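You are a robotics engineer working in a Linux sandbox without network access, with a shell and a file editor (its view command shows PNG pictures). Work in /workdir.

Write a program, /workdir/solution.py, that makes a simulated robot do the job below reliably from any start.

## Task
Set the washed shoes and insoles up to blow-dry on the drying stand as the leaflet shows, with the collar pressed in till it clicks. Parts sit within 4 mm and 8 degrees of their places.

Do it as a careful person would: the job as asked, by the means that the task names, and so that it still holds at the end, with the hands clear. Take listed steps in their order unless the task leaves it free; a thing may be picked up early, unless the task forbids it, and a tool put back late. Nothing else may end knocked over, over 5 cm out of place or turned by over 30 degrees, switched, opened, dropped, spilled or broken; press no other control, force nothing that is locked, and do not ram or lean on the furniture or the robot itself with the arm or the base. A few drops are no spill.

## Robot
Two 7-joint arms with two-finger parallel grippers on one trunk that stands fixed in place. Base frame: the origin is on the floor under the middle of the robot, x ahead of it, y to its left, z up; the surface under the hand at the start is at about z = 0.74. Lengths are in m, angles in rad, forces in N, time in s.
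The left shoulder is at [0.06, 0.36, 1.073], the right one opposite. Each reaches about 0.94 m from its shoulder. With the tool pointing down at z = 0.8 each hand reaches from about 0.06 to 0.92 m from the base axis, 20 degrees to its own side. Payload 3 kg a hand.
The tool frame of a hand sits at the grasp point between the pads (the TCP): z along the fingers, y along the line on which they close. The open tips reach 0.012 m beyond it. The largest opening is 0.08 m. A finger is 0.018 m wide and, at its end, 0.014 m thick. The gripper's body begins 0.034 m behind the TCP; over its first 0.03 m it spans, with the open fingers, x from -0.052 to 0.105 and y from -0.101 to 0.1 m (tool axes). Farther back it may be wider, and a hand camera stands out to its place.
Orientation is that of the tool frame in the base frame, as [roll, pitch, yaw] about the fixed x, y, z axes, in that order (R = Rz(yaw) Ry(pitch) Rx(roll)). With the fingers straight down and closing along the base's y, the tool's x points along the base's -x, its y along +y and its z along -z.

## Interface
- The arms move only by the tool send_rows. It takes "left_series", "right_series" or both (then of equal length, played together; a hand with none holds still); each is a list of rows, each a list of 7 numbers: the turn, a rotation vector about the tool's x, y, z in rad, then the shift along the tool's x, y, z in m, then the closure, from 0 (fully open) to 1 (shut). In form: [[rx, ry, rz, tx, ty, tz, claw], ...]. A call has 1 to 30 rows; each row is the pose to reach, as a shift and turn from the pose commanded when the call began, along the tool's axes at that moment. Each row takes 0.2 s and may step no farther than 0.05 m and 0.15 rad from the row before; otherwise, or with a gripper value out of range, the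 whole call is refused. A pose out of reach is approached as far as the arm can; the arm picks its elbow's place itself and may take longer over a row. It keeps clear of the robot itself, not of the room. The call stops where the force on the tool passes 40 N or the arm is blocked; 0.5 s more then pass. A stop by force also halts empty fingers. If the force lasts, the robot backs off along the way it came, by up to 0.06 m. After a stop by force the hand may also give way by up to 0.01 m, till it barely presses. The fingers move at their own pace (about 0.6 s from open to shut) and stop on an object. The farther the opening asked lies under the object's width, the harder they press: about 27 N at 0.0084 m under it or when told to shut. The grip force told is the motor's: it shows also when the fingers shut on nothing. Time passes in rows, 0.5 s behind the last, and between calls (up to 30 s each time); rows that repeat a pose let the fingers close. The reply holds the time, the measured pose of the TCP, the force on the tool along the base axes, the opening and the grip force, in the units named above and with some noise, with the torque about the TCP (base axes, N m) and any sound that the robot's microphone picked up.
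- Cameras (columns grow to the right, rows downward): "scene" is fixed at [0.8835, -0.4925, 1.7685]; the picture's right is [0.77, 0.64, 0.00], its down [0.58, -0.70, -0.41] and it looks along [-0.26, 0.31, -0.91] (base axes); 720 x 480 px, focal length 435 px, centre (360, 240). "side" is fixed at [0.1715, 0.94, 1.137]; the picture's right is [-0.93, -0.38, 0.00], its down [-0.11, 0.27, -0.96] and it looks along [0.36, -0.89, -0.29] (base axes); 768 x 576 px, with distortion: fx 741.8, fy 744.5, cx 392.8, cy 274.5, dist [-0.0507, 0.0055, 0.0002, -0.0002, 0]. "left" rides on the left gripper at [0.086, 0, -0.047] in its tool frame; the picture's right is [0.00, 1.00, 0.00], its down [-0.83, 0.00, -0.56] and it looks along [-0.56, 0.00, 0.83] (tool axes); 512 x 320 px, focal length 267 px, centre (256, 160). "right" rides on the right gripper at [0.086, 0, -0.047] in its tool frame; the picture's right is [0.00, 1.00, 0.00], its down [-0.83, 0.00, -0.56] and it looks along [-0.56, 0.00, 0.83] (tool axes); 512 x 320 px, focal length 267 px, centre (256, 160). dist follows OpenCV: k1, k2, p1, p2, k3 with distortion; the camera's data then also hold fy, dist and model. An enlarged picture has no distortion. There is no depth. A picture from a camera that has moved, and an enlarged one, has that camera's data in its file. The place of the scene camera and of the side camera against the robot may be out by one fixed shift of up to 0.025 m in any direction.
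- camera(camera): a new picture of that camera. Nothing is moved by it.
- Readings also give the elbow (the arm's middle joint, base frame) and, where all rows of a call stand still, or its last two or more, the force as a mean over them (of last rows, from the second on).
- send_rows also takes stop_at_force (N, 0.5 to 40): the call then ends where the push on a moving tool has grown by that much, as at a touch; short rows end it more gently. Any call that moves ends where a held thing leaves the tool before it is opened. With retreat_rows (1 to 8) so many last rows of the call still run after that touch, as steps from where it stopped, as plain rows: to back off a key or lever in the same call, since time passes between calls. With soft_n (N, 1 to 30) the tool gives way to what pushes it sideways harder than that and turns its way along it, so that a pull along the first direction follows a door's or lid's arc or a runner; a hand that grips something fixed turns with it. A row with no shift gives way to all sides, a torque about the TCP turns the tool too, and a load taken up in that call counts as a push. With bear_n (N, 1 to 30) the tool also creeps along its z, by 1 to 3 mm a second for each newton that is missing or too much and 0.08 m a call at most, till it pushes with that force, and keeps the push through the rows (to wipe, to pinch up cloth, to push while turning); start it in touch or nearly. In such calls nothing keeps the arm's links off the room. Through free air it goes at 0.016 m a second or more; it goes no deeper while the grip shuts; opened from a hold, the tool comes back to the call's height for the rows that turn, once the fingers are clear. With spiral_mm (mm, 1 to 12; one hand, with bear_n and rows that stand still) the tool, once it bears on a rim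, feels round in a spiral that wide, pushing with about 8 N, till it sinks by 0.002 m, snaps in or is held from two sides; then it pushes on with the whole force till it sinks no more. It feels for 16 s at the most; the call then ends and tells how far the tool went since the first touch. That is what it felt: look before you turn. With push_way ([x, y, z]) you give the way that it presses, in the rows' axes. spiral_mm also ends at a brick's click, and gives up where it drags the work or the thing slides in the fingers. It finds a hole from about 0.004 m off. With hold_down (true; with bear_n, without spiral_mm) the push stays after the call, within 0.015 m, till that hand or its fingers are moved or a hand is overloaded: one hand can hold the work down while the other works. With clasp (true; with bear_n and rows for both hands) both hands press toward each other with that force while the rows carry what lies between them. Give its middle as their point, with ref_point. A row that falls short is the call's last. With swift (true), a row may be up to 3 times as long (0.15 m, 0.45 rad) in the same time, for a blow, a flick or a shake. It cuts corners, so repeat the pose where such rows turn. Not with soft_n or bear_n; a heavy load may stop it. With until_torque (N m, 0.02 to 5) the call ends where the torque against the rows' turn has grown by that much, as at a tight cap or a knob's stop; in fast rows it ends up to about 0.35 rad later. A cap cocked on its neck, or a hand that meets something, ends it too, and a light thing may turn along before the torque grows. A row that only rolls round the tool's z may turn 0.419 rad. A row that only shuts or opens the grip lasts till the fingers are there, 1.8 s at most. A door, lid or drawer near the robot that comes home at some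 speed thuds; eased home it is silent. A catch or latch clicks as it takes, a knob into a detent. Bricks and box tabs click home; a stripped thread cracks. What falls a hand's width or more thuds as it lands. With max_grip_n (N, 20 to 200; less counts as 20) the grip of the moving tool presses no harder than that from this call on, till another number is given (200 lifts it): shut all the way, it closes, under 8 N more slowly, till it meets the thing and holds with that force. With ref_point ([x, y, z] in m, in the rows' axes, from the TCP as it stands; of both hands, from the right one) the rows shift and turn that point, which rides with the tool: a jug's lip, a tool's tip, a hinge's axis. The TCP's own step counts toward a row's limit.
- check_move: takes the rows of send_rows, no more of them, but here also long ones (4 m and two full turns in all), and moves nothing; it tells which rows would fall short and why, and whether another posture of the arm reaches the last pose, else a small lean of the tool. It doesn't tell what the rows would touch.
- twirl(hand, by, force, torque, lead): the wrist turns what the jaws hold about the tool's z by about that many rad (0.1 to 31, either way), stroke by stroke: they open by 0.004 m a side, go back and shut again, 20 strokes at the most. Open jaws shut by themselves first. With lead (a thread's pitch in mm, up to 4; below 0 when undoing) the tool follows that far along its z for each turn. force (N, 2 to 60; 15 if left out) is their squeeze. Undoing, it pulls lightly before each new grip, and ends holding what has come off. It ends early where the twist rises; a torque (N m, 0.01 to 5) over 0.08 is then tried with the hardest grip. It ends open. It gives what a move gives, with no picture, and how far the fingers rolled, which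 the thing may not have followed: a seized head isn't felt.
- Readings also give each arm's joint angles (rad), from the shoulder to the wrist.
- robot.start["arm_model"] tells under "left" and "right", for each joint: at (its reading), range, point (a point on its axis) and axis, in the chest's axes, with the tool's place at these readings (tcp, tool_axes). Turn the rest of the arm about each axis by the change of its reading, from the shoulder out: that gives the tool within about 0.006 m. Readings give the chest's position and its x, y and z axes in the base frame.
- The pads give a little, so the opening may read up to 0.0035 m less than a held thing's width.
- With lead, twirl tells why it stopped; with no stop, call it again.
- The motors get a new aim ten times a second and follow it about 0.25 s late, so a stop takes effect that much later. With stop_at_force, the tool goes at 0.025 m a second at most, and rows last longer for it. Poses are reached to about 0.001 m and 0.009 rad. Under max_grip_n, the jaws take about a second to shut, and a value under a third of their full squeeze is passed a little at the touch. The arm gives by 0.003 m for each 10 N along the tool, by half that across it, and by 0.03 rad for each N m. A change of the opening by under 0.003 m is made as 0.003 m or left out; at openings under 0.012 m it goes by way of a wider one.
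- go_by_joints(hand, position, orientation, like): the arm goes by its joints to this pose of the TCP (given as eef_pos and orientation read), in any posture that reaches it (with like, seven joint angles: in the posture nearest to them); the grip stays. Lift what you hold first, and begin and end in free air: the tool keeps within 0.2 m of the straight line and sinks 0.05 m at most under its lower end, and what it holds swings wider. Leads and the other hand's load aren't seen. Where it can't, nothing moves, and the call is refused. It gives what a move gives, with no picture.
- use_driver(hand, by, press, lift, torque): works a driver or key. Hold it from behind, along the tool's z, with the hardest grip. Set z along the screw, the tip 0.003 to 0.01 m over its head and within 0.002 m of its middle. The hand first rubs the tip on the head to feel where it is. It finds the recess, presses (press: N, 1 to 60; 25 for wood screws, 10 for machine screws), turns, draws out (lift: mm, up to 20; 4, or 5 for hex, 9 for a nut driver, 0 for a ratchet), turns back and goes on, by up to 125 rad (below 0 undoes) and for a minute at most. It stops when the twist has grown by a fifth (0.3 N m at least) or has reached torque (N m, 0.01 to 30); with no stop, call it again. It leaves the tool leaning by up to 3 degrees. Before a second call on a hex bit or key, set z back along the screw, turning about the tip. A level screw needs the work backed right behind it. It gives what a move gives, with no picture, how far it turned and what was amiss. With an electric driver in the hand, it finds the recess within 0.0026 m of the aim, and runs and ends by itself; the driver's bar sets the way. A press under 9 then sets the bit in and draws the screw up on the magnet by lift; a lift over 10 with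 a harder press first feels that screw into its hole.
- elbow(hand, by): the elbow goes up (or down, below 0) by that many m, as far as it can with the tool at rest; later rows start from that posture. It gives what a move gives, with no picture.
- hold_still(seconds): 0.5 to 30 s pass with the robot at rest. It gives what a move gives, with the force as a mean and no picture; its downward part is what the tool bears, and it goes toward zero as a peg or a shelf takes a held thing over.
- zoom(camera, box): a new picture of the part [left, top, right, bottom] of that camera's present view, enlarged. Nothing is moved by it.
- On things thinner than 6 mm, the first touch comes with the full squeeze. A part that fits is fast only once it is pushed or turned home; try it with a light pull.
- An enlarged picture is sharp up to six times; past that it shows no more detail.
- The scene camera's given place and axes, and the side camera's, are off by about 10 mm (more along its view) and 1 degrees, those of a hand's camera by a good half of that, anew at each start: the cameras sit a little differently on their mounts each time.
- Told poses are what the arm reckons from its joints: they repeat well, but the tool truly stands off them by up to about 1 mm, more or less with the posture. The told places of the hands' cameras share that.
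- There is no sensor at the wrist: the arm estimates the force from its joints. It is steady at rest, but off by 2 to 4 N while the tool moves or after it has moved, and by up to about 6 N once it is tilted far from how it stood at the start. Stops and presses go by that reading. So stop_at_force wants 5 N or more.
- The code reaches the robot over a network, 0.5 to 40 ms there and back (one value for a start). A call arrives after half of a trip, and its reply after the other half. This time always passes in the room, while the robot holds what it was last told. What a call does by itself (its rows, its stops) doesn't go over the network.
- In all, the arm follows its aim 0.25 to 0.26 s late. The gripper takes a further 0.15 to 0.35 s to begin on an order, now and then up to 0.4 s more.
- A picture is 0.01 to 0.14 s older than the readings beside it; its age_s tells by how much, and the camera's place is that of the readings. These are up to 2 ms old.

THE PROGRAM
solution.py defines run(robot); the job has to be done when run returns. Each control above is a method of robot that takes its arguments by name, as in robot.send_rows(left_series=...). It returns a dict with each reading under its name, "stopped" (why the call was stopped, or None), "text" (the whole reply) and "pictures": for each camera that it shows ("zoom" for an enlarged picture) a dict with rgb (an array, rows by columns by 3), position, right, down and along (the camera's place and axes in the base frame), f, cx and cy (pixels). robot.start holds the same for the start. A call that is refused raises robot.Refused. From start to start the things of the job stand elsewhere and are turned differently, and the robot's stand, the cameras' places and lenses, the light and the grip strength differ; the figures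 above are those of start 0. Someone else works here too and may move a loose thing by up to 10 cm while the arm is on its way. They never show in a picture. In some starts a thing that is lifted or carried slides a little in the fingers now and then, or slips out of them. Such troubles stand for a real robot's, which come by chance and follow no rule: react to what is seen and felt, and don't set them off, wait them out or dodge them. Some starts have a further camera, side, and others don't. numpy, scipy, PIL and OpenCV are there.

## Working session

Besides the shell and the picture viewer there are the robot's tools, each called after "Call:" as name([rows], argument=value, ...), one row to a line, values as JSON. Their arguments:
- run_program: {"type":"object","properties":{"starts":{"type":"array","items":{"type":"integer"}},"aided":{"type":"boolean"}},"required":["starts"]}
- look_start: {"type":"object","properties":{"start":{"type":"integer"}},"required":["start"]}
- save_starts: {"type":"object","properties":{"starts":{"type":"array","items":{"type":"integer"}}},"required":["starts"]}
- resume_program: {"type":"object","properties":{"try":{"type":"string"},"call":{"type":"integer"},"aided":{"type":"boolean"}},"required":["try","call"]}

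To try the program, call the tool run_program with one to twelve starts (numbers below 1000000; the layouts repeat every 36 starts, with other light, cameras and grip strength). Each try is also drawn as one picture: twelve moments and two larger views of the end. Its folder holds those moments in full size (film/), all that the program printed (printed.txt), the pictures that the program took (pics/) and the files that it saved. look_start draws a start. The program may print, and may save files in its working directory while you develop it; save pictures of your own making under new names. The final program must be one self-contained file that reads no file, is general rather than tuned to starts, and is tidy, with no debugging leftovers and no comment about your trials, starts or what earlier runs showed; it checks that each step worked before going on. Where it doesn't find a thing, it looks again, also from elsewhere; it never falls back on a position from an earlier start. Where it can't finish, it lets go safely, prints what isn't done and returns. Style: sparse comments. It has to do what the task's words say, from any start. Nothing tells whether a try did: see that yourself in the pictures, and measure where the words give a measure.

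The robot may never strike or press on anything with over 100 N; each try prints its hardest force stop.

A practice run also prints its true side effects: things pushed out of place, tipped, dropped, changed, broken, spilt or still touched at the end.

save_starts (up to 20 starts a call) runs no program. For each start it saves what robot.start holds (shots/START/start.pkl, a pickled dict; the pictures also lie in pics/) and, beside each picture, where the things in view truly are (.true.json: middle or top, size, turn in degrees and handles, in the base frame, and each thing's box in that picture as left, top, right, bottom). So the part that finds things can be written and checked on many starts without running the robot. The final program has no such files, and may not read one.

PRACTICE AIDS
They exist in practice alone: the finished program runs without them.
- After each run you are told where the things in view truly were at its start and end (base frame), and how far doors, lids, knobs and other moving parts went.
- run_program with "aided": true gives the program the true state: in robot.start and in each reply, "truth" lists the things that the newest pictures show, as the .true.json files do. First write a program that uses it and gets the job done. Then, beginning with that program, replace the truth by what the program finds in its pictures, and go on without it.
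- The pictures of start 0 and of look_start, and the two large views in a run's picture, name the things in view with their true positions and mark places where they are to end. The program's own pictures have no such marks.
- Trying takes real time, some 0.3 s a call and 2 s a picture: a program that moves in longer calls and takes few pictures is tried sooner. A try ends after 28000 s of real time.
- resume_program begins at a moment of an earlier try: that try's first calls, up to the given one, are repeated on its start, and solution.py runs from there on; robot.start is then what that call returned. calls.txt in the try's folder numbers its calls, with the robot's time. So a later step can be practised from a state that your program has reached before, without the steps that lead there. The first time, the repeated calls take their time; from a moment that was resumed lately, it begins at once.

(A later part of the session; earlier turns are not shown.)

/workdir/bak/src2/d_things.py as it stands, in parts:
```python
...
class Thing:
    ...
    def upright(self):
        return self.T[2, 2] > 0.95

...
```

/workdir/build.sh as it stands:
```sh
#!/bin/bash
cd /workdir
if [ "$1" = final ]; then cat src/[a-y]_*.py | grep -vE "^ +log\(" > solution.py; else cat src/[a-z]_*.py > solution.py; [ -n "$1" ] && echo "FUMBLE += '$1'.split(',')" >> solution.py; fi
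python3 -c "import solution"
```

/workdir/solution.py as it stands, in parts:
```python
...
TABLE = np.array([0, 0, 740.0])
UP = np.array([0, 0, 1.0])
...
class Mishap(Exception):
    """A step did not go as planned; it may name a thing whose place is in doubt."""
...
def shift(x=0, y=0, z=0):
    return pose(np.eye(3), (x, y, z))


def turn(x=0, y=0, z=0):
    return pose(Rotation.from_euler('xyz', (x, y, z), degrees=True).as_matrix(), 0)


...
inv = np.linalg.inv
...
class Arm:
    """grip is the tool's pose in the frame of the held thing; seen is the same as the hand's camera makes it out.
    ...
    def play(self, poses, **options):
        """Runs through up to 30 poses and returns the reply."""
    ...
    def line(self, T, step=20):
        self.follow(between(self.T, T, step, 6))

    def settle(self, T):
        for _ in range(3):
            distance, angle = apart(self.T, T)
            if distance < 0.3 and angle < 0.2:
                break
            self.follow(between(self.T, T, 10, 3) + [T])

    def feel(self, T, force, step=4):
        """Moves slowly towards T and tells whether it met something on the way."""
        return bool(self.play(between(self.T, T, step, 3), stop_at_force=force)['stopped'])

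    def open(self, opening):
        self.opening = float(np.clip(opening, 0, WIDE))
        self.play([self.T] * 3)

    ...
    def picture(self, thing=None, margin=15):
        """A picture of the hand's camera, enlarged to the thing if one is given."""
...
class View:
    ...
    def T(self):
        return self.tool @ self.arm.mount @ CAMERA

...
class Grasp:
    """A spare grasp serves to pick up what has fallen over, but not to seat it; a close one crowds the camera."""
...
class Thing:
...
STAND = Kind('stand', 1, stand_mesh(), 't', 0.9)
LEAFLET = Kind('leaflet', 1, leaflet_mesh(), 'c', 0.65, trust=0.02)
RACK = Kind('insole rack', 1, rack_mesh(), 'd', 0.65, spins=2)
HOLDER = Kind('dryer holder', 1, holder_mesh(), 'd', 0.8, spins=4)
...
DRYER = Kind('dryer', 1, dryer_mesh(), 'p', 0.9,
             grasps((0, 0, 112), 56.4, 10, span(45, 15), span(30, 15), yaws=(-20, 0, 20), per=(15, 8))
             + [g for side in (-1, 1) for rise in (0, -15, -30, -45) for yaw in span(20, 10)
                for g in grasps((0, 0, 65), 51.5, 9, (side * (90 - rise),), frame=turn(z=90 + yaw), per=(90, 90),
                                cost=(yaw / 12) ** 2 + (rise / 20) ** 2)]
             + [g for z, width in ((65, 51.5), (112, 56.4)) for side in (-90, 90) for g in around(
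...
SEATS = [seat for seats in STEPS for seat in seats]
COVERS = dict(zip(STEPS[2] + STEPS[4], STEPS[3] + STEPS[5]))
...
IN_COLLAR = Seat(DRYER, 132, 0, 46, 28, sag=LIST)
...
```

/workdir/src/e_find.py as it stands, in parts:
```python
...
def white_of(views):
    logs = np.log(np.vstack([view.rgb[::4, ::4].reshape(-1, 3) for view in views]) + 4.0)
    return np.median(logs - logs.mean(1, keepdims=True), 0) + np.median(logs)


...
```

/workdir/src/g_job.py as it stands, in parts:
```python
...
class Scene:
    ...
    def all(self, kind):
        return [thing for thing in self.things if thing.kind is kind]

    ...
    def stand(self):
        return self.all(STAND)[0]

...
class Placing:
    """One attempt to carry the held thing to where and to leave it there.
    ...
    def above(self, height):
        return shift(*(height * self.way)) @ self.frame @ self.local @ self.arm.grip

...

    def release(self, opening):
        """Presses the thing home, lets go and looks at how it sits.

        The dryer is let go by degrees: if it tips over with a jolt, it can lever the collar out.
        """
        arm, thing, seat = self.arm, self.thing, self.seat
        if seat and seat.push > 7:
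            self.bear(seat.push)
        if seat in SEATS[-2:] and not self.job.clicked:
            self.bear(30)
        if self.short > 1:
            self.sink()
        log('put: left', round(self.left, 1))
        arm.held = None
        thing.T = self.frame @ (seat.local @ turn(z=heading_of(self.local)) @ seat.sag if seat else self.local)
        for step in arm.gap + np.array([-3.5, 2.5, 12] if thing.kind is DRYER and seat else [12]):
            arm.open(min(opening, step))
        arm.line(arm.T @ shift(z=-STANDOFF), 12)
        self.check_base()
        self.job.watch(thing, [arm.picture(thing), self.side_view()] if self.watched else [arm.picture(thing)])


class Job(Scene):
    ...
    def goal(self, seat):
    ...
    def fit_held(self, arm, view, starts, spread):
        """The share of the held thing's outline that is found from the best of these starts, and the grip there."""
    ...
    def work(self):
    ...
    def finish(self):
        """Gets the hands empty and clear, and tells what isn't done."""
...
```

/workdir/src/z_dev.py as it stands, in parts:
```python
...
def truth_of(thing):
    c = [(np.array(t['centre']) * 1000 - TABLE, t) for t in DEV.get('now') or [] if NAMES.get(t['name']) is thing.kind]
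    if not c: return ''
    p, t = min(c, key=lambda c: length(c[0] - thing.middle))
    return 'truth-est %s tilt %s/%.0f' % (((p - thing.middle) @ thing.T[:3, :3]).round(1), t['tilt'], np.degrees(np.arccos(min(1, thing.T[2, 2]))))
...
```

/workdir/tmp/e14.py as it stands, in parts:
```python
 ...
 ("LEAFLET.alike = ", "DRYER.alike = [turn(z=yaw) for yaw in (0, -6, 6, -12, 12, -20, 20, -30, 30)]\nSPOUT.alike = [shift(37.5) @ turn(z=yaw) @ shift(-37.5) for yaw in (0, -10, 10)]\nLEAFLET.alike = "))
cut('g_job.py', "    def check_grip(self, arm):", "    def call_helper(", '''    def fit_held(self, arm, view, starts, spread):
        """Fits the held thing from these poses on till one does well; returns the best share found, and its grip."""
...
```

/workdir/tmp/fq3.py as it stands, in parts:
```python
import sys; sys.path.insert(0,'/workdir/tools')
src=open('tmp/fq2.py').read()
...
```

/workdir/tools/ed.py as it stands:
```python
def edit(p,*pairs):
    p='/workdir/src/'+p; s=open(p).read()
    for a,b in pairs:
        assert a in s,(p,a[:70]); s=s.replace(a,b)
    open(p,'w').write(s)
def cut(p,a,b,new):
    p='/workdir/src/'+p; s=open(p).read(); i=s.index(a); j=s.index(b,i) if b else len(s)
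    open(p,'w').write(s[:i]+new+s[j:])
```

Call:
resume_program(try="092_start360", call=510, aided=true)

```text
start 360: the program ran to its end; ended at 709 s after 7 calls; force stops 0; side effects: air dryer is still touched; picture: runs/095_start360/film.png
truly, at the start (base frame, m): drying stand middle [0.454, 0.006, 0.761], turned 167.0 degrees; washed green shoe middle [0.485, 0.388, 0.774], turned 102.0 degrees; washed insole middle [0.673, 0.359, 0.782], turned -83.0 degrees; pipe joiner middle [0.561, -0.199, 0.771], turned 19.0 degrees; air spout middle [0.573, -0.433, 0.768], turned -80.0 degrees; washed green shoe middle [0.514, 0.221, 0.774], turned 5.0 degrees; washed insole middle [0.712, 0.363, 0.782], turned -83.0 degrees; pipe joiner middle [0.362, -0.224, 0.771], turned -17.0 degrees; air spout middle [0.717, -0.106, 0.768], turned -76.0 degrees; scent cartridge middle [0.513, -0.264, 0.751], turned -13.0 degrees; travel hair dryer middle [0.813, -0.38, 0.761], turned 40.0 degrees; dryer collar middle [0.733, -0.448, 0.76], turned 90.0 degrees; wooden insole holder middle [0.694, 0.361, 0.76], turned -83.0 degrees; wooden dryer holder middle [0.738, -0.24, 0.758], turned -90.0 degrees; leaflet middle [0.894, 0.035, 0.873], turned -88.0 degrees
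truly, at the end (base frame, m): drying stand middle [0.454, 0.006, 0.761], turned 167.0 degrees; washed green shoe middle [0.502, -0.049, 0.786], turned 167.0 degrees; washed insole middle [0.49, -0.108, 0.784], turned 167.0 degrees; pipe joiner middle [0.399, 0.064, 0.789], turned 65.0 degrees; air spout middle [0.418, -0.03, 0.822], turned 167.0 degrees; washed green shoe middle [0.523, 0.036, 0.786], turned 167.0 degrees; washed insole middle [0.536, 0.094, 0.784], turned 168.0 degrees; pipe joiner middle [0.379, -0.021, 0.789], turned 44.0 degrees; air spout middle [0.438, 0.057, 0.822], turned 170.0 degrees; travel hair dryer middle [0.282, 0.045, 0.855], turned 167.0 degrees; dryer collar middle [0.326, 0.035, 0.794], turned 136.0 degrees
start text: []
    start travel hair dryer [282.  45. 855.] 168.0 2
    start dryer collar [326.  35. 794.] 136.0 0
    start F [-1.4, 1.7, -0.7] Q [-0.2, -0.02, -0.02] gap 0.0575 grip 0.1 [0.325, 0.0355, 0.8992] [3.128, 0.012, 2.574]
hold text: []
    hold travel hair dryer [282.  45. 855.] 167.0 2
    hold dryer collar [326.  35. 794.] 136.0 0
    hold F [-1.6, 1.7, -0.6] Q [-0.22, -0.03, 0.0] gap 0.0575 grip 0.3 [0.3249, 0.0356, 0.8992] [3.128, 0.012, 2.574]
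hold text: []
    hold travel hair dryer [282.  45. 855.] 167.0 2
    hold dryer collar [326.  35. 794.] 136.0 0
    hold F [-1.6, 1.8, -0.8] Q [-0.23, -0.03, -0.03] gap 0.0575 grip 0.1 [0.3249, 0.0356, 0.8992] [3.128, 0.012, 2.574]
hold text: []
    hold travel hair dryer [282.  45. 855.] 167.0 2
    hold dryer collar [326.  35. 794.] 136.0 0
    hold F [-1.5, 1.9, -1.0] Q [-0.23, -0.04, -0.03] gap 0.0575 grip 0.1 [0.3249, 0.0356, 0.8992] [3.128, 0.012, 2.574]
```

Call:
resume_program(try="092_start360", call=512, aided=true)

```text
start 360: the program ran to its end; ended at 713 s after 7 calls; force stops 0; side effects: air dryer is still touched; picture: runs/096_start360/film.png
truly, at the start (base frame, m): drying stand middle [0.454, 0.006, 0.761], turned 167.0 degrees; washed green shoe middle [0.485, 0.388, 0.774], turned 102.0 degrees; washed insole middle [0.673, 0.359, 0.782], turned -83.0 degrees; pipe joiner middle [0.561, -0.199, 0.771], turned 19.0 degrees; air spout middle [0.573, -0.433, 0.768], turned -80.0 degrees; washed green shoe middle [0.514, 0.221, 0.774], turned 5.0 degrees; washed insole middle [0.712, 0.363, 0.782], turned -83.0 degrees; pipe joiner middle [0.362, -0.224, 0.771], turned -17.0 degrees; air spout middle [0.717, -0.106, 0.768], turned -76.0 degrees; scent cartridge middle [0.513, -0.264, 0.751], turned -13.0 degrees; travel hair dryer middle [0.813, -0.38, 0.761], turned 40.0 degrees; dryer collar middle [0.733, -0.448, 0.76], turned 90.0 degrees; wooden insole holder middle [0.694, 0.361, 0.76], turned -83.0 degrees; wooden dryer holder middle [0.738, -0.24, 0.758], turned -90.0 degrees; leaflet middle [0.894, 0.035, 0.873], turned -88.0 degrees
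truly, at the end (base frame, m): drying stand middle [0.454, 0.006, 0.761], turned 167.0 degrees; washed green shoe middle [0.502, -0.049, 0.786], turned 167.0 degrees; washed insole middle [0.49, -0.108, 0.784], turned 167.0 degrees; pipe joiner middle [0.399, 0.064, 0.789], turned 66.0 degrees; air spout middle [0.418, -0.03, 0.822], turned 167.0 degrees; washed green shoe middle [0.523, 0.036, 0.786], turned 167.0 degrees; washed insole middle [0.536, 0.094, 0.784], turned 168.0 degrees; pipe joiner middle [0.379, -0.021, 0.789], turned 44.0 degrees; air spout middle [0.438, 0.058, 0.822], turned 170.0 degrees; scent cartridge middle [0.326, 0.035, 0.769], turned 167.0 degrees; travel hair dryer middle [0.215, 0.069, 0.739], turned -54.0 degrees; dryer collar middle [0.278, 0.054, 0.805], turned 17.0 degrees
start text: []
    start travel hair dryer [215.  69. 739.] -54.0 107
    start dryer collar [278.  54. 805.] 17.0 116
    start F [-0.9, 0.1, -1.0] Q [-0.18, -0.03, -0.06] gap 0.0674 grip 0.1 [0.3231, 0.0357, 0.9808] [3.124, 0.005, 2.574]
hold text: []
    hold travel hair dryer [215.  69. 739.] -54.0 107
    hold dryer collar [278.  54. 805.] 17.0 116
    hold F [-0.8, 0.1, -0.7] Q [-0.19, -0.02, -0.07] gap 0.0674 grip 0.1 [0.3231, 0.0357, 0.9806] [3.124, 0.005, 2.574]
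hold text: []
    hold travel hair dryer [215.  69. 739.] -54.0 107
    hold dryer collar [278.  54. 805.] 17.0 116
    hold F [-1.0, 0.1, -0.8] Q [-0.17, -0.05, -0.05] gap 0.0674 grip 0.2 [0.3231, 0.0357, 0.9806] [3.124, 0.005, 2.574]
hold text: []
    hold travel hair dryer [215.  69. 739.] -54.0 107
    hold dryer collar [278.  54. 805.] 17.0 116
    hold F [-1.0, 0.1, -0.9] Q [-0.17, -0.07, -0.04] gap 0.0674 grip 0.1 [0.3231, 0.0357, 0.9806] [3.124, 0.005, 2.574]
```

Call:
resume_program(try="092_start360", call=511, aided=true)

```text
start 360: the program ran to its end; ended at 711 s after 7 calls; force stops 0; side effects: air dryer is still touched; picture: runs/097_start360/film.png
truly, at the start (base frame, m): drying stand middle [0.454, 0.006, 0.761], turned 167.0 degrees; washed green shoe middle [0.485, 0.388, 0.774], turned 102.0 degrees; washed insole middle [0.673, 0.359, 0.782], turned -83.0 degrees; pipe joiner middle [0.561, -0.199, 0.771], turned 19.0 degrees; air spout middle [0.573, -0.433, 0.768], turned -80.0 degrees; washed green shoe middle [0.514, 0.221, 0.774], turned 5.0 degrees; washed insole middle [0.712, 0.363, 0.782], turned -83.0 degrees; pipe joiner middle [0.362, -0.224, 0.771], turned -17.0 degrees; air spout middle [0.717, -0.106, 0.768], turned -76.0 degrees; scent cartridge middle [0.513, -0.264, 0.751], turned -13.0 degrees; travel hair dryer middle [0.813, -0.38, 0.761], turned 40.0 degrees; dryer collar middle [0.733, -0.448, 0.76], turned 90.0 degrees; wooden insole holder middle [0.694, 0.361, 0.76], turned -83.0 degrees; wooden dryer holder middle [0.738, -0.24, 0.758], turned -90.0 degrees; leaflet middle [0.894, 0.035, 0.873], turned -88.0 degrees
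truly, at the end (base frame, m): drying stand middle [0.454, 0.006, 0.761], turned 167.0 degrees; washed green shoe middle [0.502, -0.049, 0.786], turned 167.0 degrees; washed insole middle [0.49, -0.108, 0.784], turned 167.0 degrees; pipe joiner middle [0.399, 0.064, 0.789], turned 65.0 degrees; air spout middle [0.418, -0.03, 0.822], turned 167.0 degrees; washed green shoe middle [0.523, 0.036, 0.786], turned 167.0 degrees; washed insole middle [0.536, 0.094, 0.784], turned 168.0 degrees; pipe joiner middle [0.379, -0.021, 0.789], turned 44.0 degrees; air spout middle [0.438, 0.058, 0.822], turned 170.0 degrees; travel hair dryer middle [0.274, 0.046, 0.853], turned 167.0 degrees; dryer collar middle [0.324, 0.036, 0.797], turned 136.0 degrees
start text: ['heard: pop']
    start travel hair dryer [274.  46. 853.] 167.0 9
    start dryer collar [324.  36. 797.] 136.0 6
    start F [-1.1, 1.1, -0.5] Q [-0.16, 0.03, -0.05] gap 0.0674 grip 0.1 [0.3249, 0.0358, 0.8991] [3.128, 0.012, 2.574]
hold text: []
    hold travel hair dryer [274.  46. 853.] 167.0 9
    hold dryer collar [324.  36. 797.] 136.0 6
    hold F [-1.2, 1.2, -0.5] Q [-0.18, 0.03, -0.03] gap 0.0674 grip 0.3 [0.3249, 0.0358, 0.899] [3.128, 0.012, 2.574]
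hold text: []
    hold travel hair dryer [274.  46. 853.] 167.0 9
    hold dryer collar [324.  36. 797.] 136.0 6
    hold F [-1.0, 1.2, -0.6] Q [-0.17, 0.05, -0.04] gap 0.0674 grip 0.2 [0.3249, 0.0358, 0.899] [3.128, 0.012, 2.574]
hold text: []
    hold travel hair dryer [274.  46. 853.] 167.0 9
    hold dryer collar [324.  36. 797.] 136.0 6
    hold F [-1.2, 1.2, -0.6] Q [-0.18, 0.02, -0.04] gap 0.0674 grip 0.4 [0.3249, 0.0358, 0.899] [3.128, 0.012, 2.574]
```

```bash
cd /workdir && cat > exp/base.py <<'EOF'

def tell(robot, label, r=None):
    c = robot.camera(camera='scene')
    out = [label]
    for t in c['truth']:
        if t['name'] in ('travel hair dryer', 'dryer collar'):
            out += [t['name'][-6:], (np.array(t['centre']) * 1000).round(), t['yaw'], t['tilt']]
    if r: out += ['F', r['left_contact_force'], 'gap', r['left_finger_gap'], re.findall('heard.*', r['text'])]
    print(*out)

def setup(robot, opening):
    sounds = []
    arm, other = Arm(robot, 'left', sounds), Arm(robot, 'right', sounds)
    arm.partner, other.partner = other, arm
    arm.opening = opening
    return arm, sounds

def opn(arm, w, n=3):
    arm.opening = w
    return arm.play([arm.T] * n)

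def bear(arm, f):
    return arm.play([arm.T] * 8, bear_n=f, push_way=(-UP @ arm.T[:3, :3]).tolist())
EOF
cat > exp/a.py <<'EOF'

def run(robot):
    arm, sounds = setup(robot, 57.9)
    T0 = arm.T
    tell(robot, 'open', opn(arm, 67.4))
    for k in range(12):
        if sounds[-1:] == ['pop']:
            tell(robot, 'shut', opn(arm, 0))
            tell(robot, 'bear30', bear(arm, 30))
        else:
            opn(arm, 0); bear(arm, 8)
        g = arm.gap
        for s in (-3.5, 2.5, 12):
            r = opn(arm, g + s)
        tell(robot, 'cycle %d %s' % (k, sounds), r)
EOF
cat bak/final_src22.py exp/base.py exp/a.py > solution.py; python3 -c "import solution"
```

```text
(no output)
```

Call:
resume_program(try="092_start360", call=510, aided=true)

```text
start 360: the program crashed; ended at 719 s after 15 calls; force stops 0; side effects: air dryer is still touched; picture: runs/098_start360/film.png
truly, at the start (base frame, m): drying stand middle [0.454, 0.006, 0.761], turned 167.0 degrees; washed green shoe middle [0.485, 0.388, 0.774], turned 102.0 degrees; washed insole middle [0.673, 0.359, 0.782], turned -83.0 degrees; pipe joiner middle [0.561, -0.199, 0.771], turned 19.0 degrees; air spout middle [0.573, -0.433, 0.768], turned -80.0 degrees; washed green shoe middle [0.514, 0.221, 0.774], turned 5.0 degrees; washed insole middle [0.712, 0.363, 0.782], turned -83.0 degrees; pipe joiner middle [0.362, -0.224, 0.771], turned -17.0 degrees; air spout middle [0.717, -0.106, 0.768], turned -76.0 degrees; scent cartridge middle [0.513, -0.264, 0.751], turned -13.0 degrees; travel hair dryer middle [0.813, -0.38, 0.761], turned 40.0 degrees; dryer collar middle [0.733, -0.448, 0.76], turned 90.0 degrees; wooden insole holder middle [0.694, 0.361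, 0.76], turned -83.0 degrees; wooden dryer holder middle [0.738, -0.24, 0.758], turned -90.0 degrees; leaflet middle [0.894, 0.035, 0.873], turned -88.0 degrees
truly, at the end (base frame, m): drying stand middle [0.454, 0.006, 0.761], turned 167.0 degrees; washed green shoe middle [0.502, -0.049, 0.786], turned 167.0 degrees; washed insole middle [0.49, -0.108, 0.784], turned 167.0 degrees; pipe joiner middle [0.399, 0.064, 0.789], turned 66.0 degrees; air spout middle [0.418, -0.031, 0.822], turned 166.0 degrees; washed green shoe middle [0.523, 0.036, 0.786], turned 167.0 degrees; washed insole middle [0.536, 0.094, 0.784], turned 168.0 degrees; pipe joiner middle [0.379, -0.021, 0.789], turned 44.0 degrees; air spout middle [0.438, 0.058, 0.822], turned 171.0 degrees; scent cartridge middle [0.326, 0.035, 0.769], turned 167.0 degrees; travel hair dryer middle [0.213, 0.069, 0.739], turned -22.0 degrees; dryer collar middle [0.272, 0.044, 0.803], turned 31.0 degrees
open  dryer [274.  46. 853.] 167.0 9 collar [324.  36. 797.] 136.0 6 F [-1.1, 1.1, -0.5] gap 0.0674 ['heard: pop']
shut  dryer [276.  50. 854.] 167.0 8 collar [324.  37. 797.] 136.0 6 F [-0.9, 1.2, -0.5] gap 0.0531 []
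bear30  dryer [278.  48. 854.] 167.0 6 collar [325.  36. 795.] 136.0 3 F [2.0, 1.4, 30.0] gap 0.0531 []
cycle 0 ['pop', 'pop']  dryer [214.  69. 739.] -22.0 106 collar [272.  45. 803.] 29.0 114 F [-0.3, 1.2, -0.6] gap 0.0653 []
shut  dryer [214.  69. 739.] -21.0 106 collar [272.  44. 803.] 30.0 113 F [-0.2, 1.2, -0.6] gap 0.0 []
bear30  dryer [213.  69. 739.] -22.0 106 collar [272.  44. 803.] 31.0 112 F [-1.9, 0.8, -0.9] gap 0.0 []
Traceback (most recent call last):
  File "solution.py", line 2419, in run
    r = opn(arm, g + s)
  File "solution.py", line 2402, in opn
    return arm.play([arm.T] * n)
           ~~~~~~~~^^^^^^^^^^^^^
  File "solution.py", line 441, in play
    reply = self.robot.send_rows(**{self.side + '_series': rows}, **options)
Refused: 1.04375 is not a number from 0 to 1
```

```bash
cd /workdir && cat > exp/a.py <<'EOF'

def run(robot):
    arm, sounds = setup(robot, 57.9)
    T0 = arm.T
    for w in (61, 64.1, 67.4):
        tell(robot, 'open', opn(arm, w))
    rng = np.random.default_rng(1)
    for k in range(25):
        if sounds:
            return
        arm.settle(shift(-2.5, 0.6) @ T0)
        opn(arm, 0); arm.line(shift(rng.uniform(-1, 1), rng.uniform(-1, 1)) @ T0); bear(arm, 8)
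        g = arm.gap
        for s in (-3.5, 2.5, 12):
            r = opn(arm, g + s)
            if sounds:
                tell(robot, 'cycle %d step %s' % (k, s), r)
                return
    tell(robot, 'end', r)
EOF
cat bak/final_src22.py exp/base.py exp/a.py > solution.py; python3 -c "import solution"
```

```text
(no output)
```

Call:
resume_program(try="092_start360", call=510, aided=true)

```text
start 360: the program ran to its end; ended at 1003 s after 232 calls; force stops 0; side effects: none; picture: runs/099_start360/film.png
truly, at the start (base frame, m): drying stand middle [0.454, 0.006, 0.761], turned 167.0 degrees; washed green shoe middle [0.485, 0.388, 0.774], turned 102.0 degrees; washed insole middle [0.673, 0.359, 0.782], turned -83.0 degrees; pipe joiner middle [0.561, -0.199, 0.771], turned 19.0 degrees; air spout middle [0.573, -0.433, 0.768], turned -80.0 degrees; washed green shoe middle [0.514, 0.221, 0.774], turned 5.0 degrees; washed insole middle [0.712, 0.363, 0.782], turned -83.0 degrees; pipe joiner middle [0.362, -0.224, 0.771], turned -17.0 degrees; air spout middle [0.717, -0.106, 0.768], turned -76.0 degrees; scent cartridge middle [0.513, -0.264, 0.751], turned -13.0 degrees; travel hair dryer middle [0.813, -0.38, 0.761], turned 40.0 degrees; dryer collar middle [0.733, -0.448, 0.76], turned 90.0 degrees; wooden insole holder middle [0.694, 0.361, 0.76], turned -83.0 degrees; wooden dryer holder middle [0.738, -0.24, 0.758], turned -90.0 degrees; leaflet middle [0.894, 0.035, 0.873], turned -88.0 degrees
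truly, at the end (base frame, m): drying stand middle [0.454, 0.006, 0.761], turned 167.0 degrees; washed green shoe middle [0.502, -0.049, 0.786], turned 167.0 degrees; washed insole middle [0.49, -0.109, 0.784], turned 167.0 degrees; pipe joiner middle [0.399, 0.064, 0.789], turned 66.0 degrees; air spout middle [0.417, -0.032, 0.822], turned 164.0 degrees; washed green shoe middle [0.523, 0.036, 0.786], turned 167.0 degrees; washed insole middle [0.536, 0.094, 0.784], turned 168.0 degrees; pipe joiner middle [0.379, -0.021, 0.789], turned 43.0 degrees; air spout middle [0.438, 0.059, 0.822], turned 172.0 degrees; travel hair dryer middle [0.282, 0.046, 0.855], turned 166.0 degrees; dryer collar middle [0.326, 0.035, 0.794], turned 136.0 degrees
open  dryer [282.  45. 855.] 167.0 3 collar [326.  35. 794.] 136.0 0 F [-1.5, 1.7, -0.6] gap 0.0605 []
open  dryer [282.  45. 855.] 167.0 3 collar [326.  35. 794.] 136.0 0 F [-1.5, 1.7, -0.7] gap 0.0645 []
open  dryer [282.  45. 855.] 167.0 3 collar [326.  35. 794.] 136.0 0 F [-1.6, 1.8, -0.7] gap 0.0674 []
end  dryer [282.  46. 855.] 166.0 3 collar [326.  35. 794.] 136.0 0 F [-1.5, 0.6, -0.3] gap 0.0674 []
```

```bash
cd /workdir && grep -l "heard.*pop" runs/*/log.txt | wc -l; ls runs/*/log.txt | wc -l; for f in $(grep -l "heard.*pop" runs/*/log.txt); do echo == $f; grep -B4 -A2 "heard.*pop" $f | cut -c1-190 | head -16; done | head -120
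```

```text
6
320
== runs/041_start55/log.txt
[435 599s]   open right 65.5 -> gap 65.5 F [0.5 2.  0.9] q [-0.1   1.21  0.31  1.14  1.34  1.39  0.82]
[436 602s] MISHAP the dryer was not held well enough
[439 608s]   unwind left None [ 0.72 -0.75 -0.4   2.65 -0.58  1.07 -0.32] -> [ 0.25 -0.69  0.01  2.68 -0.25  0.96 -0.58] off 0.5
[441 612s]   unwind left None [ 0.27 -0.63 -0.55  2.46 -0.33  1.26 -1.66] -> [-0.38 -0.53  0.    2.47  0.01  1.2  -1.96] off 0.4
[443 618s]   rows {} F [-0.8  1.1  0.2] gap 0.08 STOP  ['heard: pop']
[445 621s]   unwind right None [ 0.88  0.64 -0.37  1.76 -0.27  0.6   1.32] -> [ 0.59  0.61 -0.06  1.74 -0.55  0.66  1.49] off 0.6
[446 621s] TRUTH off dryer collar 57.8 [767. -38.  74.] 101.0 108
== runs/043_start58/log.txt
[649 878s] touch: left 28.2
[650 878s] across dryer 0.79 [ 0.3 -0.  -0.1  0.   0.1  0. ] truth-est [ 0.  -0.6  0.2] tilt 0/0
[651 884s]   rows {'bear_n': 9, 'soft_n': 5} F [ 2.9  3.  -1.7] gap 0.0514 STOP  []
[651 884s] bear: left 17.9 off [-0.   0.7  0.4  0.4 -0.2 -0.4]
[652 903s]   SPIRAL ['the right tool went since the first touch: [0.0005, 0.0013, -0.0002]', 'heard: pop']
[652 903s]   rows {'bear_n': 9, 'spiral_mm': 3} F [-2.4  0.4  4.4] gap 0.0514 STOP  ['heard: pop']
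[652 903s] spiral: left 0.1 off [-0.   1.9  1.1  0.5  0.   0.3]
[652 903s] put: left 0.1
== runs/047_start93/log.txt
[735 932s]  grip dryer q 0.99 delta [-1.1  0.   0.6 -0.1  0.2 -0.1]
[735 932s] PUT [612.4 -73.6  46.    0.    0.  -92.5] tool [612.5 -72.5 159.3  -0.1  -0.2 -92.6] F [ 0.4 -0.3  1.2]
[738 934s] base shown 56
[739 934s] regrip 1.0 0.99 [-0.  -0.   0.  -0.   0.  -0.3]
[744 938s]   rows {'stop_at_force': 7} F [-3.8 -1.4  0.3] gap 0.0556 STOP stopped in row 2 (left hand): FORCE ['heard: pop']
[744 938s] touch: left 0.0
[745 941s]   rows {'bear_n': 8} F [-8.8  0.3  8.6] gap 0.0556 STOP  []
== runs/062_start150/log.txt
[1293 1722s]  fit dryer 1 q 0.86 [787.7  -3.1  47.8   0.1   2.1 180. ] moved 0.4 0.1
[1299 1731s]   open left 0 -> gap 59.0 F [ 1.2  4.9 -1.1] q [ 0.42  0.93  0.03  1.14  0.18  0.86 -2.47]
[1300 1731s]  grip dryer q 0.98 delta [-0.2  1.4  1.5 -0.1  0.4  0.3]
[1300 1731s] PUT [786.8  -1.8  46.    0.   -0.  -90. ] tool [785.2  -2.2 158.9  14.9  -0.5 -69.8] F [ 1.2  4.9 -1.1]
[1301 1732s]   rows {} F [2.6 1.1 0.5] gap 0.0371 STOP stopped in row 5 (left hand): the held thing left the tool; the commanded pose is now the measured one ['heard: pop']
[1301 1732s] MISHAP the dryer slipped out of the fingers
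[1305 1739s] TRUTH off dryer collar 40.5 [751.  -1.  71.] -109.0 66
== runs/083_start271/log.txt
[483 658s] put: left -1.3
[484 659s]   open right 47.8 -> gap 51.6 F [-2.4  0.5 -8.6] q [0.05 1.16 0.07 1.16 1.54 1.51 0.83]
[485 660s]   open right 53.8 -> gap 54.3 F [-1.9  0.8 -7.2] q [0.05 1.16 0.07 1.16 1.54 1.51 0.83]
[486 662s]   open right 63.3 -> gap 63.0 F [-1.9  0.4 -6.8] q [0.05 1.16 0.07 1.16 1.54 1.51 0.83]
[487 664s]   rows {} F [-2.   1.9 -4.3] gap 0.0633 STOP  ['heard: pop']
[488 664s]  fit stand 1 q 0.33 [650.7 -53.1  -0.   -0.   -0.  -17.3] moved 0.8 0.3
[488 664s] MISHAP the stand is not where it was
== runs/083_start279/log.txt
[584 727s]   swivel -22 [-4.9  2.5 -2.8] -0.129 55.5
[585 729s]   swivel -11 [-4.1  1.1 -2. ] -0.161 55.5
[586 730s]   swivel 0 [-6.1 -0.1 -4.1] -0.187 55.5
[591 733s] regrip 0.96 0.96 [ 0.  -0.   0.   0.   0.2 -0.3]
[595 736s]   rows {} F [-8.2 -2.8 -0.5] gap 0.0555 STOP  ['heard: pop']
[596 738s] touch: left 1.2
[597 740s]   rows {'bear_n': 8} F [-6.7 -1.8  6.9] gap 0.0555 STOP  []
```

```bash
cd /workdir && for f in runs/0[7-9]*/log.txt; do grep "TAKE.*dryer" $f | tail -1; done | sed 's/.*grasp//; s/opening.*//' | tr -s ' ' | sort | uniq -c | sort -rn | head -30
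```

```text
     39  [ 0. 0. 112. 0. 0. 20.] 
     27  [ 0. 0. 112. 0. 0. 160.] 
     12  [ -1.1 6.7 63.2 -180. -75. 99. ] 
      9  [ 0. 0. 112. 0. 0. -160.] 
      9  [ -2.1 6.4 63.2 -180. -75. 108. ] 
      7  [ 0. 0. 112. 0. 0. -20.] 
      7  [ 0. 0. 112. 0. -15. 160.] 
      6  [ 0. 0. 112. 0. 0. -180.] 
      5  [ -3.2 6.2 65. -63. -90. 0. ] 
      3  [ 0. 0. 112. 0. -15. 20.] 
      2  [ 0. 0. 112. -15. 0. 160.] 
      1  [ 0. 0. 65. -80. 90. 0.] 
      1  [ 0. 0. 112. 0. 0. 0.] 
      1  [ 0. 0. 112. -15. 0. 180.] 
```

```bash
cd /workdir && grep -n "close" src/d_things.py src/f_plan.py | head; sed -n 1,75p src/d_things.py; grep -n "class Table" -A32 src/*.py | head -60; grep -n "def best_fit" -A22 src/*.py; grep -n "def locate_fingers" -A25 src/*.py
```

```text
src/d_things.py:6:    """A spare grasp serves to pick up what has fallen over, but not to seat it; a close one crowds the camera."""
src/d_things.py:10:        self.opening, self.close = min(width + 2 * play, WIDE), False
src/d_things.py:35:            grasp.close = length(mesh.cloud - apply(grasp.T, CAMERA[:3, 3])).min() < 38
src/d_things.py:36:            grasp.cost += 1.5 * grasp.close
src/f_plan.py:149:    def toll(self, side, T, opening, closed):
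src/f_plan.py:152:        ways += [(shift(z=rise) @ T, closed) for rise in (25, 55)]
src/f_plan.py:158:        if gap < 12 and self.gap(side, T, closed) < 0.6:


# ---------------------------------------------------------------- the things and how to hold them

class Grasp:
    """A spare grasp serves to pick up what has fallen over, but not to seat it; a close one crowds the camera."""

    def __init__(self, T, width, play, cost, spare=False):
        self.T, self.width, self.cost, self.spare = T, width, cost, spare
        self.opening, self.close = min(width + 2 * play, WIDE), False


def grasps(point, width, play, pitches=(0,), rolls=(0,), yaws=(0,), frame=np.eye(4), cost=0, per=(15, 15)):
    """Grasps from above in the frame, closing along its y, with the camera on either side."""
    return [Grasp(shift(*point) @ frame @ turn(z=yaw) @ turn(x=roll) @ turn(y=pitch) @ DOWN @ turn(z=flip), width, play,
                  cost + (pitch / per[0]) ** 2 + (roll / per[1]) ** 2)
            for yaw, roll, pitch, flip in itertools.product(yaws, rolls, pitches, (0, 180))]


def around(point, width, frame=np.eye(4), backs=(0,), pitches=range(0, 360, 15), yaws=(0,), cost=3):
    """Spare grasps from all round the closing line, with the pads drawn back by these amounts."""
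    return [Grasp(g.T @ shift(z=-back), width, 9, cost + back / 3, True)
            for g in grasps(point, width, 9, pitches, yaws=yaws, frame=frame) for back in backs]


class Kind:
    """cue is the colour that gives a thing away, and needs the least score of a sighting."""

    def __init__(self, name, count, mesh, cue, needs, candidates=(), spins=1, rests=(np.eye(4),), trust=1):
        self.name, self.count, self.mesh, self.cue, self.rests, self.trust = name, count, mesh, cue, rests, trust
        self.needs, self.marks, self.alike, self.reversals = needs, mesh.marks(cue), [np.eye(4)], []
        self.round, self.candidates = spins > 4, candidates
        self.twins = np.array([turn(z=360 * k / spins) for k in range(spins)])
        for grasp in candidates:
            grasp.close = length(mesh.cloud - apply(grasp.T, CAMERA[:3, 3])).min() < 38
            grasp.cost += 1.5 * grasp.close

    @functools.cache
    def holds(self, spare=False):
        """The grasps that leave room for the thing itself, with or without the spare ones."""
        return [g for g in self.candidates if g.spare <= spare and self.admits(g.T, g.opening)]

    def admits(self, T, opening):
        return all(hand_gap(apply(inv(T @ shift(z=-back)), self.mesh.cloud), opening) > 1.2 for back in (0, 8, 20))

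    def misfit(self, A, B):
        """Distance of the middles (mm) and angle (degrees) between two poses.

        Turns that don't show are left out, and an insole's lean in its slot counts for little.
        """
        angle = min(apart(A, B @ twin)[1] for twin in self.twins)
        if self.round:
            angle = np.degrees(np.arccos(min(dot(A[:3, 2], B[:3, 2]), 1)))
        offset = apply(inv(B) @ A, self.mesh.centre) - self.mesh.centre
        return length(offset * (1, 0.4 if self is INSOLE else 1, 1)), angle

    def differ(self, A, B):
        distance, angle = self.misfit(A, B)
        return distance > 6 or angle > 12


class Thing:
    def __init__(self, kind, T):
        self.kind, self.mesh, self.T = kind, kind.mesh, T

    @property
    def middle(self):
        return apply(self.T, self.mesh.centre)

    @property
    def level(self):
        """The upright frame at the thing's origin that heads the way its x does."""
        return shift(*self.T[:3, 3]) @ turn(z=heading_of(self.T))

    @property
src/f_plan.py:20:class Table:
src/f_plan.py-21-    """The table fills a corner of the room: walls stand at its back and on its right.
src/f_plan.py-22-
src/f_plan.py-23-    Until its edges are measured the walls count as near.
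src/f_plan.py-24-    """
src/f_plan.py-25-    DEPTH, WIDTH = 830, 1280
src/f_plan.py-26-
src/f_plan.py-27-    def __init__(self):
src/f_plan.py-28-        self.front, self.back, self.right, self.left = 200, 1000, -510, 780
src/f_plan.py-29-
src/f_plan.py-30-    def measure(self, views):
src/f_plan.py-31-        front, left = table_edges(views)
src/f_plan.py-32-        if front is not None:
src/f_plan.py-33-            self.front, self.back = front, front + self.DEPTH
src/f_plan.py-34-        if left is not None:
src/f_plan.py-35-            self.right, self.left = left - self.WIDTH, left
src/f_plan.py-36-
src/f_plan.py-37-    def holds(self, points, margin=25):
src/f_plan.py-38-        x, y = points[..., 0], points[..., 1]
src/f_plan.py-39-        return (abs(2 * x - self.front - self.back) < self.back - self.front - 2 * margin) & (
src/f_plan.py-40-            abs(2 * y - self.right - self.left) < self.left - self.right - 2 * margin)
src/f_plan.py-41-
src/f_plan.py-42-
src/f_plan.py-43-class Room:
src/f_plan.py-44-    """What the hand, the wrist and a carried thing have to keep clear of."""
src/f_plan.py-45-
src/f_plan.py-46-    def __init__(self, things, table, floor, setbacks, hands=None):
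src/f_plan.py-47-        """All below the height floor counts as taken.
src/f_plan.py-48-
src/f_plan.py-49-        setbacks lists the tool poses that have led to trouble, each with its hand.
src/f_plan.py-50-        hands gives the pose and opening of each hand as an obstacle to the other; by default they are parked.
src/f_plan.py-51-        """
src/f_plan.py-52-        self.table, self.floor, self.setbacks = table, floor, setbacks
src/c_vision.py:125:def best_fit(thing, views, others, starts, spread, frame=None, enough=1):
src/c_vision.py-126-    """Fits from each start in turn till one does well enough, keeps the best pose and returns its share.
src/c_vision.py-127-
src/c_vision.py-128-    Poses are compared by the length of outline that bears them out, so that none wins by hiding a part.
src/c_vision.py-129-    """
src/c_vision.py-130-    fits = []
src/c_vision.py-131-    for thing.T in starts:
src/c_vision.py-132-        share = fit(thing, views, others, NARROWING, spread, frame)
src/c_vision.py-133-        shown = sum(len(view.outline(thing, others)[0]) for view in views)
src/c_vision.py-134-        fits.append(((share - 0.45 - 0.025 * bool(fits)) * shown ** 0.7, share, thing.T))
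src/c_vision.py-135-        if share > enough:
src/c_vision.py-136-            break
src/c_vision.py-137-    _, share, thing.T = max(fits, key=first)
src/c_vision.py-138-    return share
src/c_vision.py-139-
src/c_vision.py-140-
src/c_vision.py-141-def locate_fingers(arm, views):
src/c_vision.py-142-    """Shifts the camera on its mount until the dark pads of the open hand lie where the views show them."""
src/c_vision.py-143-    view = next(view for view in views if view.arm is arm)
src/c_vision.py-144-    light = np.mean([view.smooth.sum(2) for view in views if view.arm is arm], 0)
src/c_vision.py-145-    rim = np.vstack([np.linspace((9, 49.4, 7.6), (9.1, 49.4, -3.4), 8), np.linspace((9, 43, 9.4), (9, 48, 9.4), 8)])
src/c_vision.py-146-    outward = np.repeat([(0, 1, 0), (0, 0, 1.4)], 8, 0)
src/c_vision.py-147-    rim, outward = (np.vstack([half, half * (1, -1, 1)]) for half in (rim, outward))
src/c_vision.py:141:def locate_fingers(arm, views):
src/c_vision.py-142-    """Shifts the camera on its mount until the dark pads of the open hand lie where the views show them."""
src/c_vision.py-143-    view = next(view for view in views if view.arm is arm)
src/c_vision.py-144-    light = np.mean([view.smooth.sum(2) for view in views if view.arm is arm], 0)
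src/c_vision.py-145-    rim = np.vstack([np.linspace((9, 49.4, 7.6), (9.1, 49.4, -3.4), 8), np.linspace((9, 43, 9.4), (9, 48, 9.4), 8)])
src/c_vision.py-146-    outward = np.repeat([(0, 1, 0), (0, 0, 1.4)], 8, 0)
src/c_vision.py-147-    rim, outward = (np.vstack([half, half * (1, -1, 1)]) for half in (rim, outward))
src/c_vision.py-148-    for step, count in ((1.4, 15), (0.4, 6), (0.1, 6)):
src/c_vision.py-149-        shifts = np.array(list(itertools.product(np.arange(-count, count + 1) * step, repeat=3)))
src/c_vision.py-150-        contrast = 0
src/c_vision.py-151-        for side in (1, -1):
src/c_vision.py-152-            points = apply(view.tool, rim + side * max(step, 0.35) * outward - shifts[:, None])
src/c_vision.py-153-            pixels = view.project(points)[0]
src/c_vision.py-154-            contrast += side * sample(light, pixels).sum(1)
src/c_vision.py-155-        arm.mount = shift(*shifts[contrast.argmax()]) @ arm.mount
src/c_vision.py-156-
src/c_vision.py-157-
src/c_vision.py-158-def calibrate(arms, things, views, reaches):
src/c_vision.py-159-    """Corrects the turn of the hands' cameras about the fingers together with the poses of the things."""
src/c_vision.py-160-    stiffness = (np.concatenate([t.spread for t in things] + [[0.015] * 3] * len(arms)) + 1e-6) ** -2.0
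src/c_vision.py-161-    total = np.zeros(len(stiffness))
src/c_vision.py-162-    for reach in reaches:
src/c_vision.py-163-        normal, pull = np.diag(stiffness), -stiffness * total
src/c_vision.py-164-        for (k, thing), view in itertools.product(enumerate(things), views):
src/c_vision.py-165-            terms = view.edge_terms(thing, [t for t in things if t is not thing], reach, thing.level)[0]
src/c_vision.py-166-            unknowns = np.r_[6 * k + np.arange(6), 6 * len(things) + 3 * arms.index(view.arm) + np.arange(3)]
```

```bash
cd /workdir && cat > tmp/e1.py <<'EOF'
import sys; sys.path.insert(0, '/workdir/tools')
from ed import edit
edit('g_job.py',
('''    def release(self, opening):
''', '''    def catch(self):
        """Grips the dryer again, which sinks against a finger when the collar comes free, and sets it upright."""
        arm, thing = self.arm, self.thing
        arm.held, arm.unsure = thing, True
        arm.open(0)
        starts = [thing.T @ shift(22, 0, -12) @ turn(y=lean) @ shift(-22, 0, 12) for lean in (0, 4, 8, 12)]
        found, seen = self.job.fit_held(arm, arm.picture(thing), starts, (2, 2, 2, 0.04, 0.06, 0.04))
        log('CATCH', round(found, 2), arm.gap, six(inv(self.frame @ self.local) @ arm.T @ inv(seen)), truth_of(thing))
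        if found > 0.6 and arm.seen is not None:
            arm.grip, arm.seen = arm.grip @ inv(arm.seen) @ seen, seen
        arm.feel(self.above(1), 14)

    def release(self, opening):
'''),
('''        if seat in SEATS[-2:] and not self.job.clicked:
            self.bear(30)
''', '''        on_collar = seat in (SEATS[-1], IN_COLLAR)
        if (on_collar or seat is SEATS[-2]) and not self.job.clicked:
            self.bear(30)
        if on_collar and not self.job.clicked:
            raise Mishap('the collar does not click')
'''),
('''np.array([-3.5, 2.5, 12] if thing.kind is DRYER and seat else [12]):
            arm.open(min(opening, step))
''', '''np.array([-3.5, 2.5, 5.7, 8.9, 12] if thing.kind is DRYER and seat else [12]):
            arm.open(min(opening, step))
            if on_collar and not self.job.clicked:
                return self.catch()
'''))
EOF
./py tmp/e1.py; ./build.sh
cat > exp/h.py <<'EOF'

def harness(robot, script):
    robot = Spy(robot)
    job = Job(robot); job.sounds.append('snap')
    truth = robot.camera(camera='scene')['truth']
    st = [t for t in truth if t['name'] == 'drying stand'][0]
    B = shift(*(np.array(st['centre']) * 1000 - TABLE - (0, 0, 21))) @ turn(z=st['yaw'])
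    job.things = [Thing(STAND, B)] + [Thing(s.kind, B @ s.local @ s.sag) for s in SEATS]
    job.things += [Thing(RACK, shift(694, 361) @ turn(z=-83)), Thing(HOLDER, shift(738, -240)), Thing(LEAFLET, shift(894, 35) @ turn(z=-88))]
    job.table.front, job.table.back, job.table.right, job.table.left = 230, 1060, -640, 640
    job.built_in = {job.things[1 + SEATS.index(s)]: s for s in COVERS}
    for a in job.arms.values():
        a.white = white_of([a.picture()]) if False else np.array([150., 155, 160])
    arm, dryer = job.arms['left'], job.all(DRYER)[0]
    script(job, arm, dryer)

def script(job, arm, dryer):
    arm.grasp = Grasp(inv(dryer.T) @ arm.T, 56.4, 10, 0)
    arm.grip, arm.width, arm.held, arm.opening = arm.grasp.T, 55.4, dryer, 57.9
    dryer.T = arm.T @ inv(arm.grip)
    found, arm.seen = job.fit_held(arm, arm.picture(dryer), [dryer.T], (3, 3, 3, 0.03, 0.06, 0.03))
    log('seen', found, six(inv(arm.seen) @ arm.grip))
    stop = job.goal(SEATS[-1])
    p = Placing(job, arm, stop, job.stand.T @ SEATS[-1].local)
    arm.held = None
    arm.open(67.4)
    log('sounds', job.sounds)
    p.catch()
    tell(arm.robot, 'caught')
    job.survey = lambda: None
    job.work()
    job.finish()

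def run(robot):
    try: harness(robot, script)
    except Exception: log(traceback.format_exc()); print(traceback.format_exc()[-600:])
EOF
grep -n "def white_of" -A8 src/c_vision.py src/e_find.py; cat solution.py exp/base.py exp/h.py > tmp/s.py; cp tmp/s.py solution.py; python3 -c "import solution"
```

```text
src/e_find.py:17:def white_of(views):
src/e_find.py-18-    logs = np.log(np.vstack([view.rgb[::4, ::4].reshape(-1, 3) for view in views]) + 4.0)
src/e_find.py-19-    return np.median(logs - logs.mean(1, keepdims=True), 0) + np.median(logs)
src/e_find.py-20-
src/e_find.py-21-
src/e_find.py-22-def colours_of(view):
src/e_find.py-23-    """For each colour letter, how much each pixel belongs to it; grey counts for more where it shows edges."""
src/e_find.py-24-    if view.colours is None:
src/e_find.py-25-        r, g, b = (np.log(cv2.GaussianBlur(view.rgb.astype(np.float32), (0, 0), 0.8) + 4)
```

```bash
cd /workdir && sed -i 's/a.white = white_of(\[a.picture()\]) if False else np.array(\[150., 155, 160\])/a.white = np.log([115., 120, 128])/' exp/h.py && ./build.sh && cat solution.py exp/base.py exp/h.py > tmp/s.py; cp tmp/s.py solution.py; python3 -c "import solution"
```

```text
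(no output)
```

Call:
resume_program(try="092_start360", call=510, aided=true)

```text
start 360: the program ran to its end; ended at 4424 s after 1885 calls; force stops 2, the hardest at 58 N; side effects: none; picture: runs/100_start360/film.png
truly, at the start (base frame, m): drying stand middle [0.454, 0.006, 0.761], turned 167.0 degrees; washed green shoe middle [0.485, 0.388, 0.774], turned 102.0 degrees; washed insole middle [0.673, 0.359, 0.782], turned -83.0 degrees; pipe joiner middle [0.561, -0.199, 0.771], turned 19.0 degrees; air spout middle [0.573, -0.433, 0.768], turned -80.0 degrees; washed green shoe middle [0.514, 0.221, 0.774], turned 5.0 degrees; washed insole middle [0.712, 0.363, 0.782], turned -83.0 degrees; pipe joiner middle [0.362, -0.224, 0.771], turned -17.0 degrees; air spout middle [0.717, -0.106, 0.768], turned -76.0 degrees; scent cartridge middle [0.513, -0.264, 0.751], turned -13.0 degrees; travel hair dryer middle [0.813, -0.38, 0.761], turned 40.0 degrees; dryer collar middle [0.733, -0.448, 0.76], turned 90.0 degrees; wooden insole holder middle [0.694, 0.361, 0.76], turned -83.0 degrees; wooden dryer holder middle [0.738, -0.24, 0.758], turned -90.0 degrees; leaflet middle [0.894, 0.035, 0.873], turned -88.0 degrees
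truly, at the end (base frame, m): drying stand middle [0.454, 0.004, 0.761], turned 166.0 degrees; washed green shoe middle [0.498, -0.05, 0.786], turned 165.0 degrees; washed insole middle [0.714, 0.069, 0.742], turned -111.0 degrees; pipe joiner middle [0.398, 0.062, 0.789], turned 66.0 degrees; air spout middle [0.418, -0.029, 0.829], turned 171.0 degrees; washed green shoe middle [0.523, 0.035, 0.786], turned 166.0 degrees; washed insole middle [0.581, -0.286, 0.742], turned 93.0 degrees; pipe joiner middle [0.378, -0.023, 0.789], turned 41.0 degrees; air spout middle [0.555, 0.215, 0.768], turned -79.0 degrees; travel hair dryer middle [0.282, 0.046, 0.855], turned 165.0 degrees; dryer collar middle [0.326, 0.035, 0.794], turned 135.0 degrees
caught  dryer [285.  45. 857.] 166.0 1 collar [326.  35. 794.] 136.0 0
Not in place: shoe, shoe, insole, insole, joiner, joiner, spout, spout, collar, dryer
```

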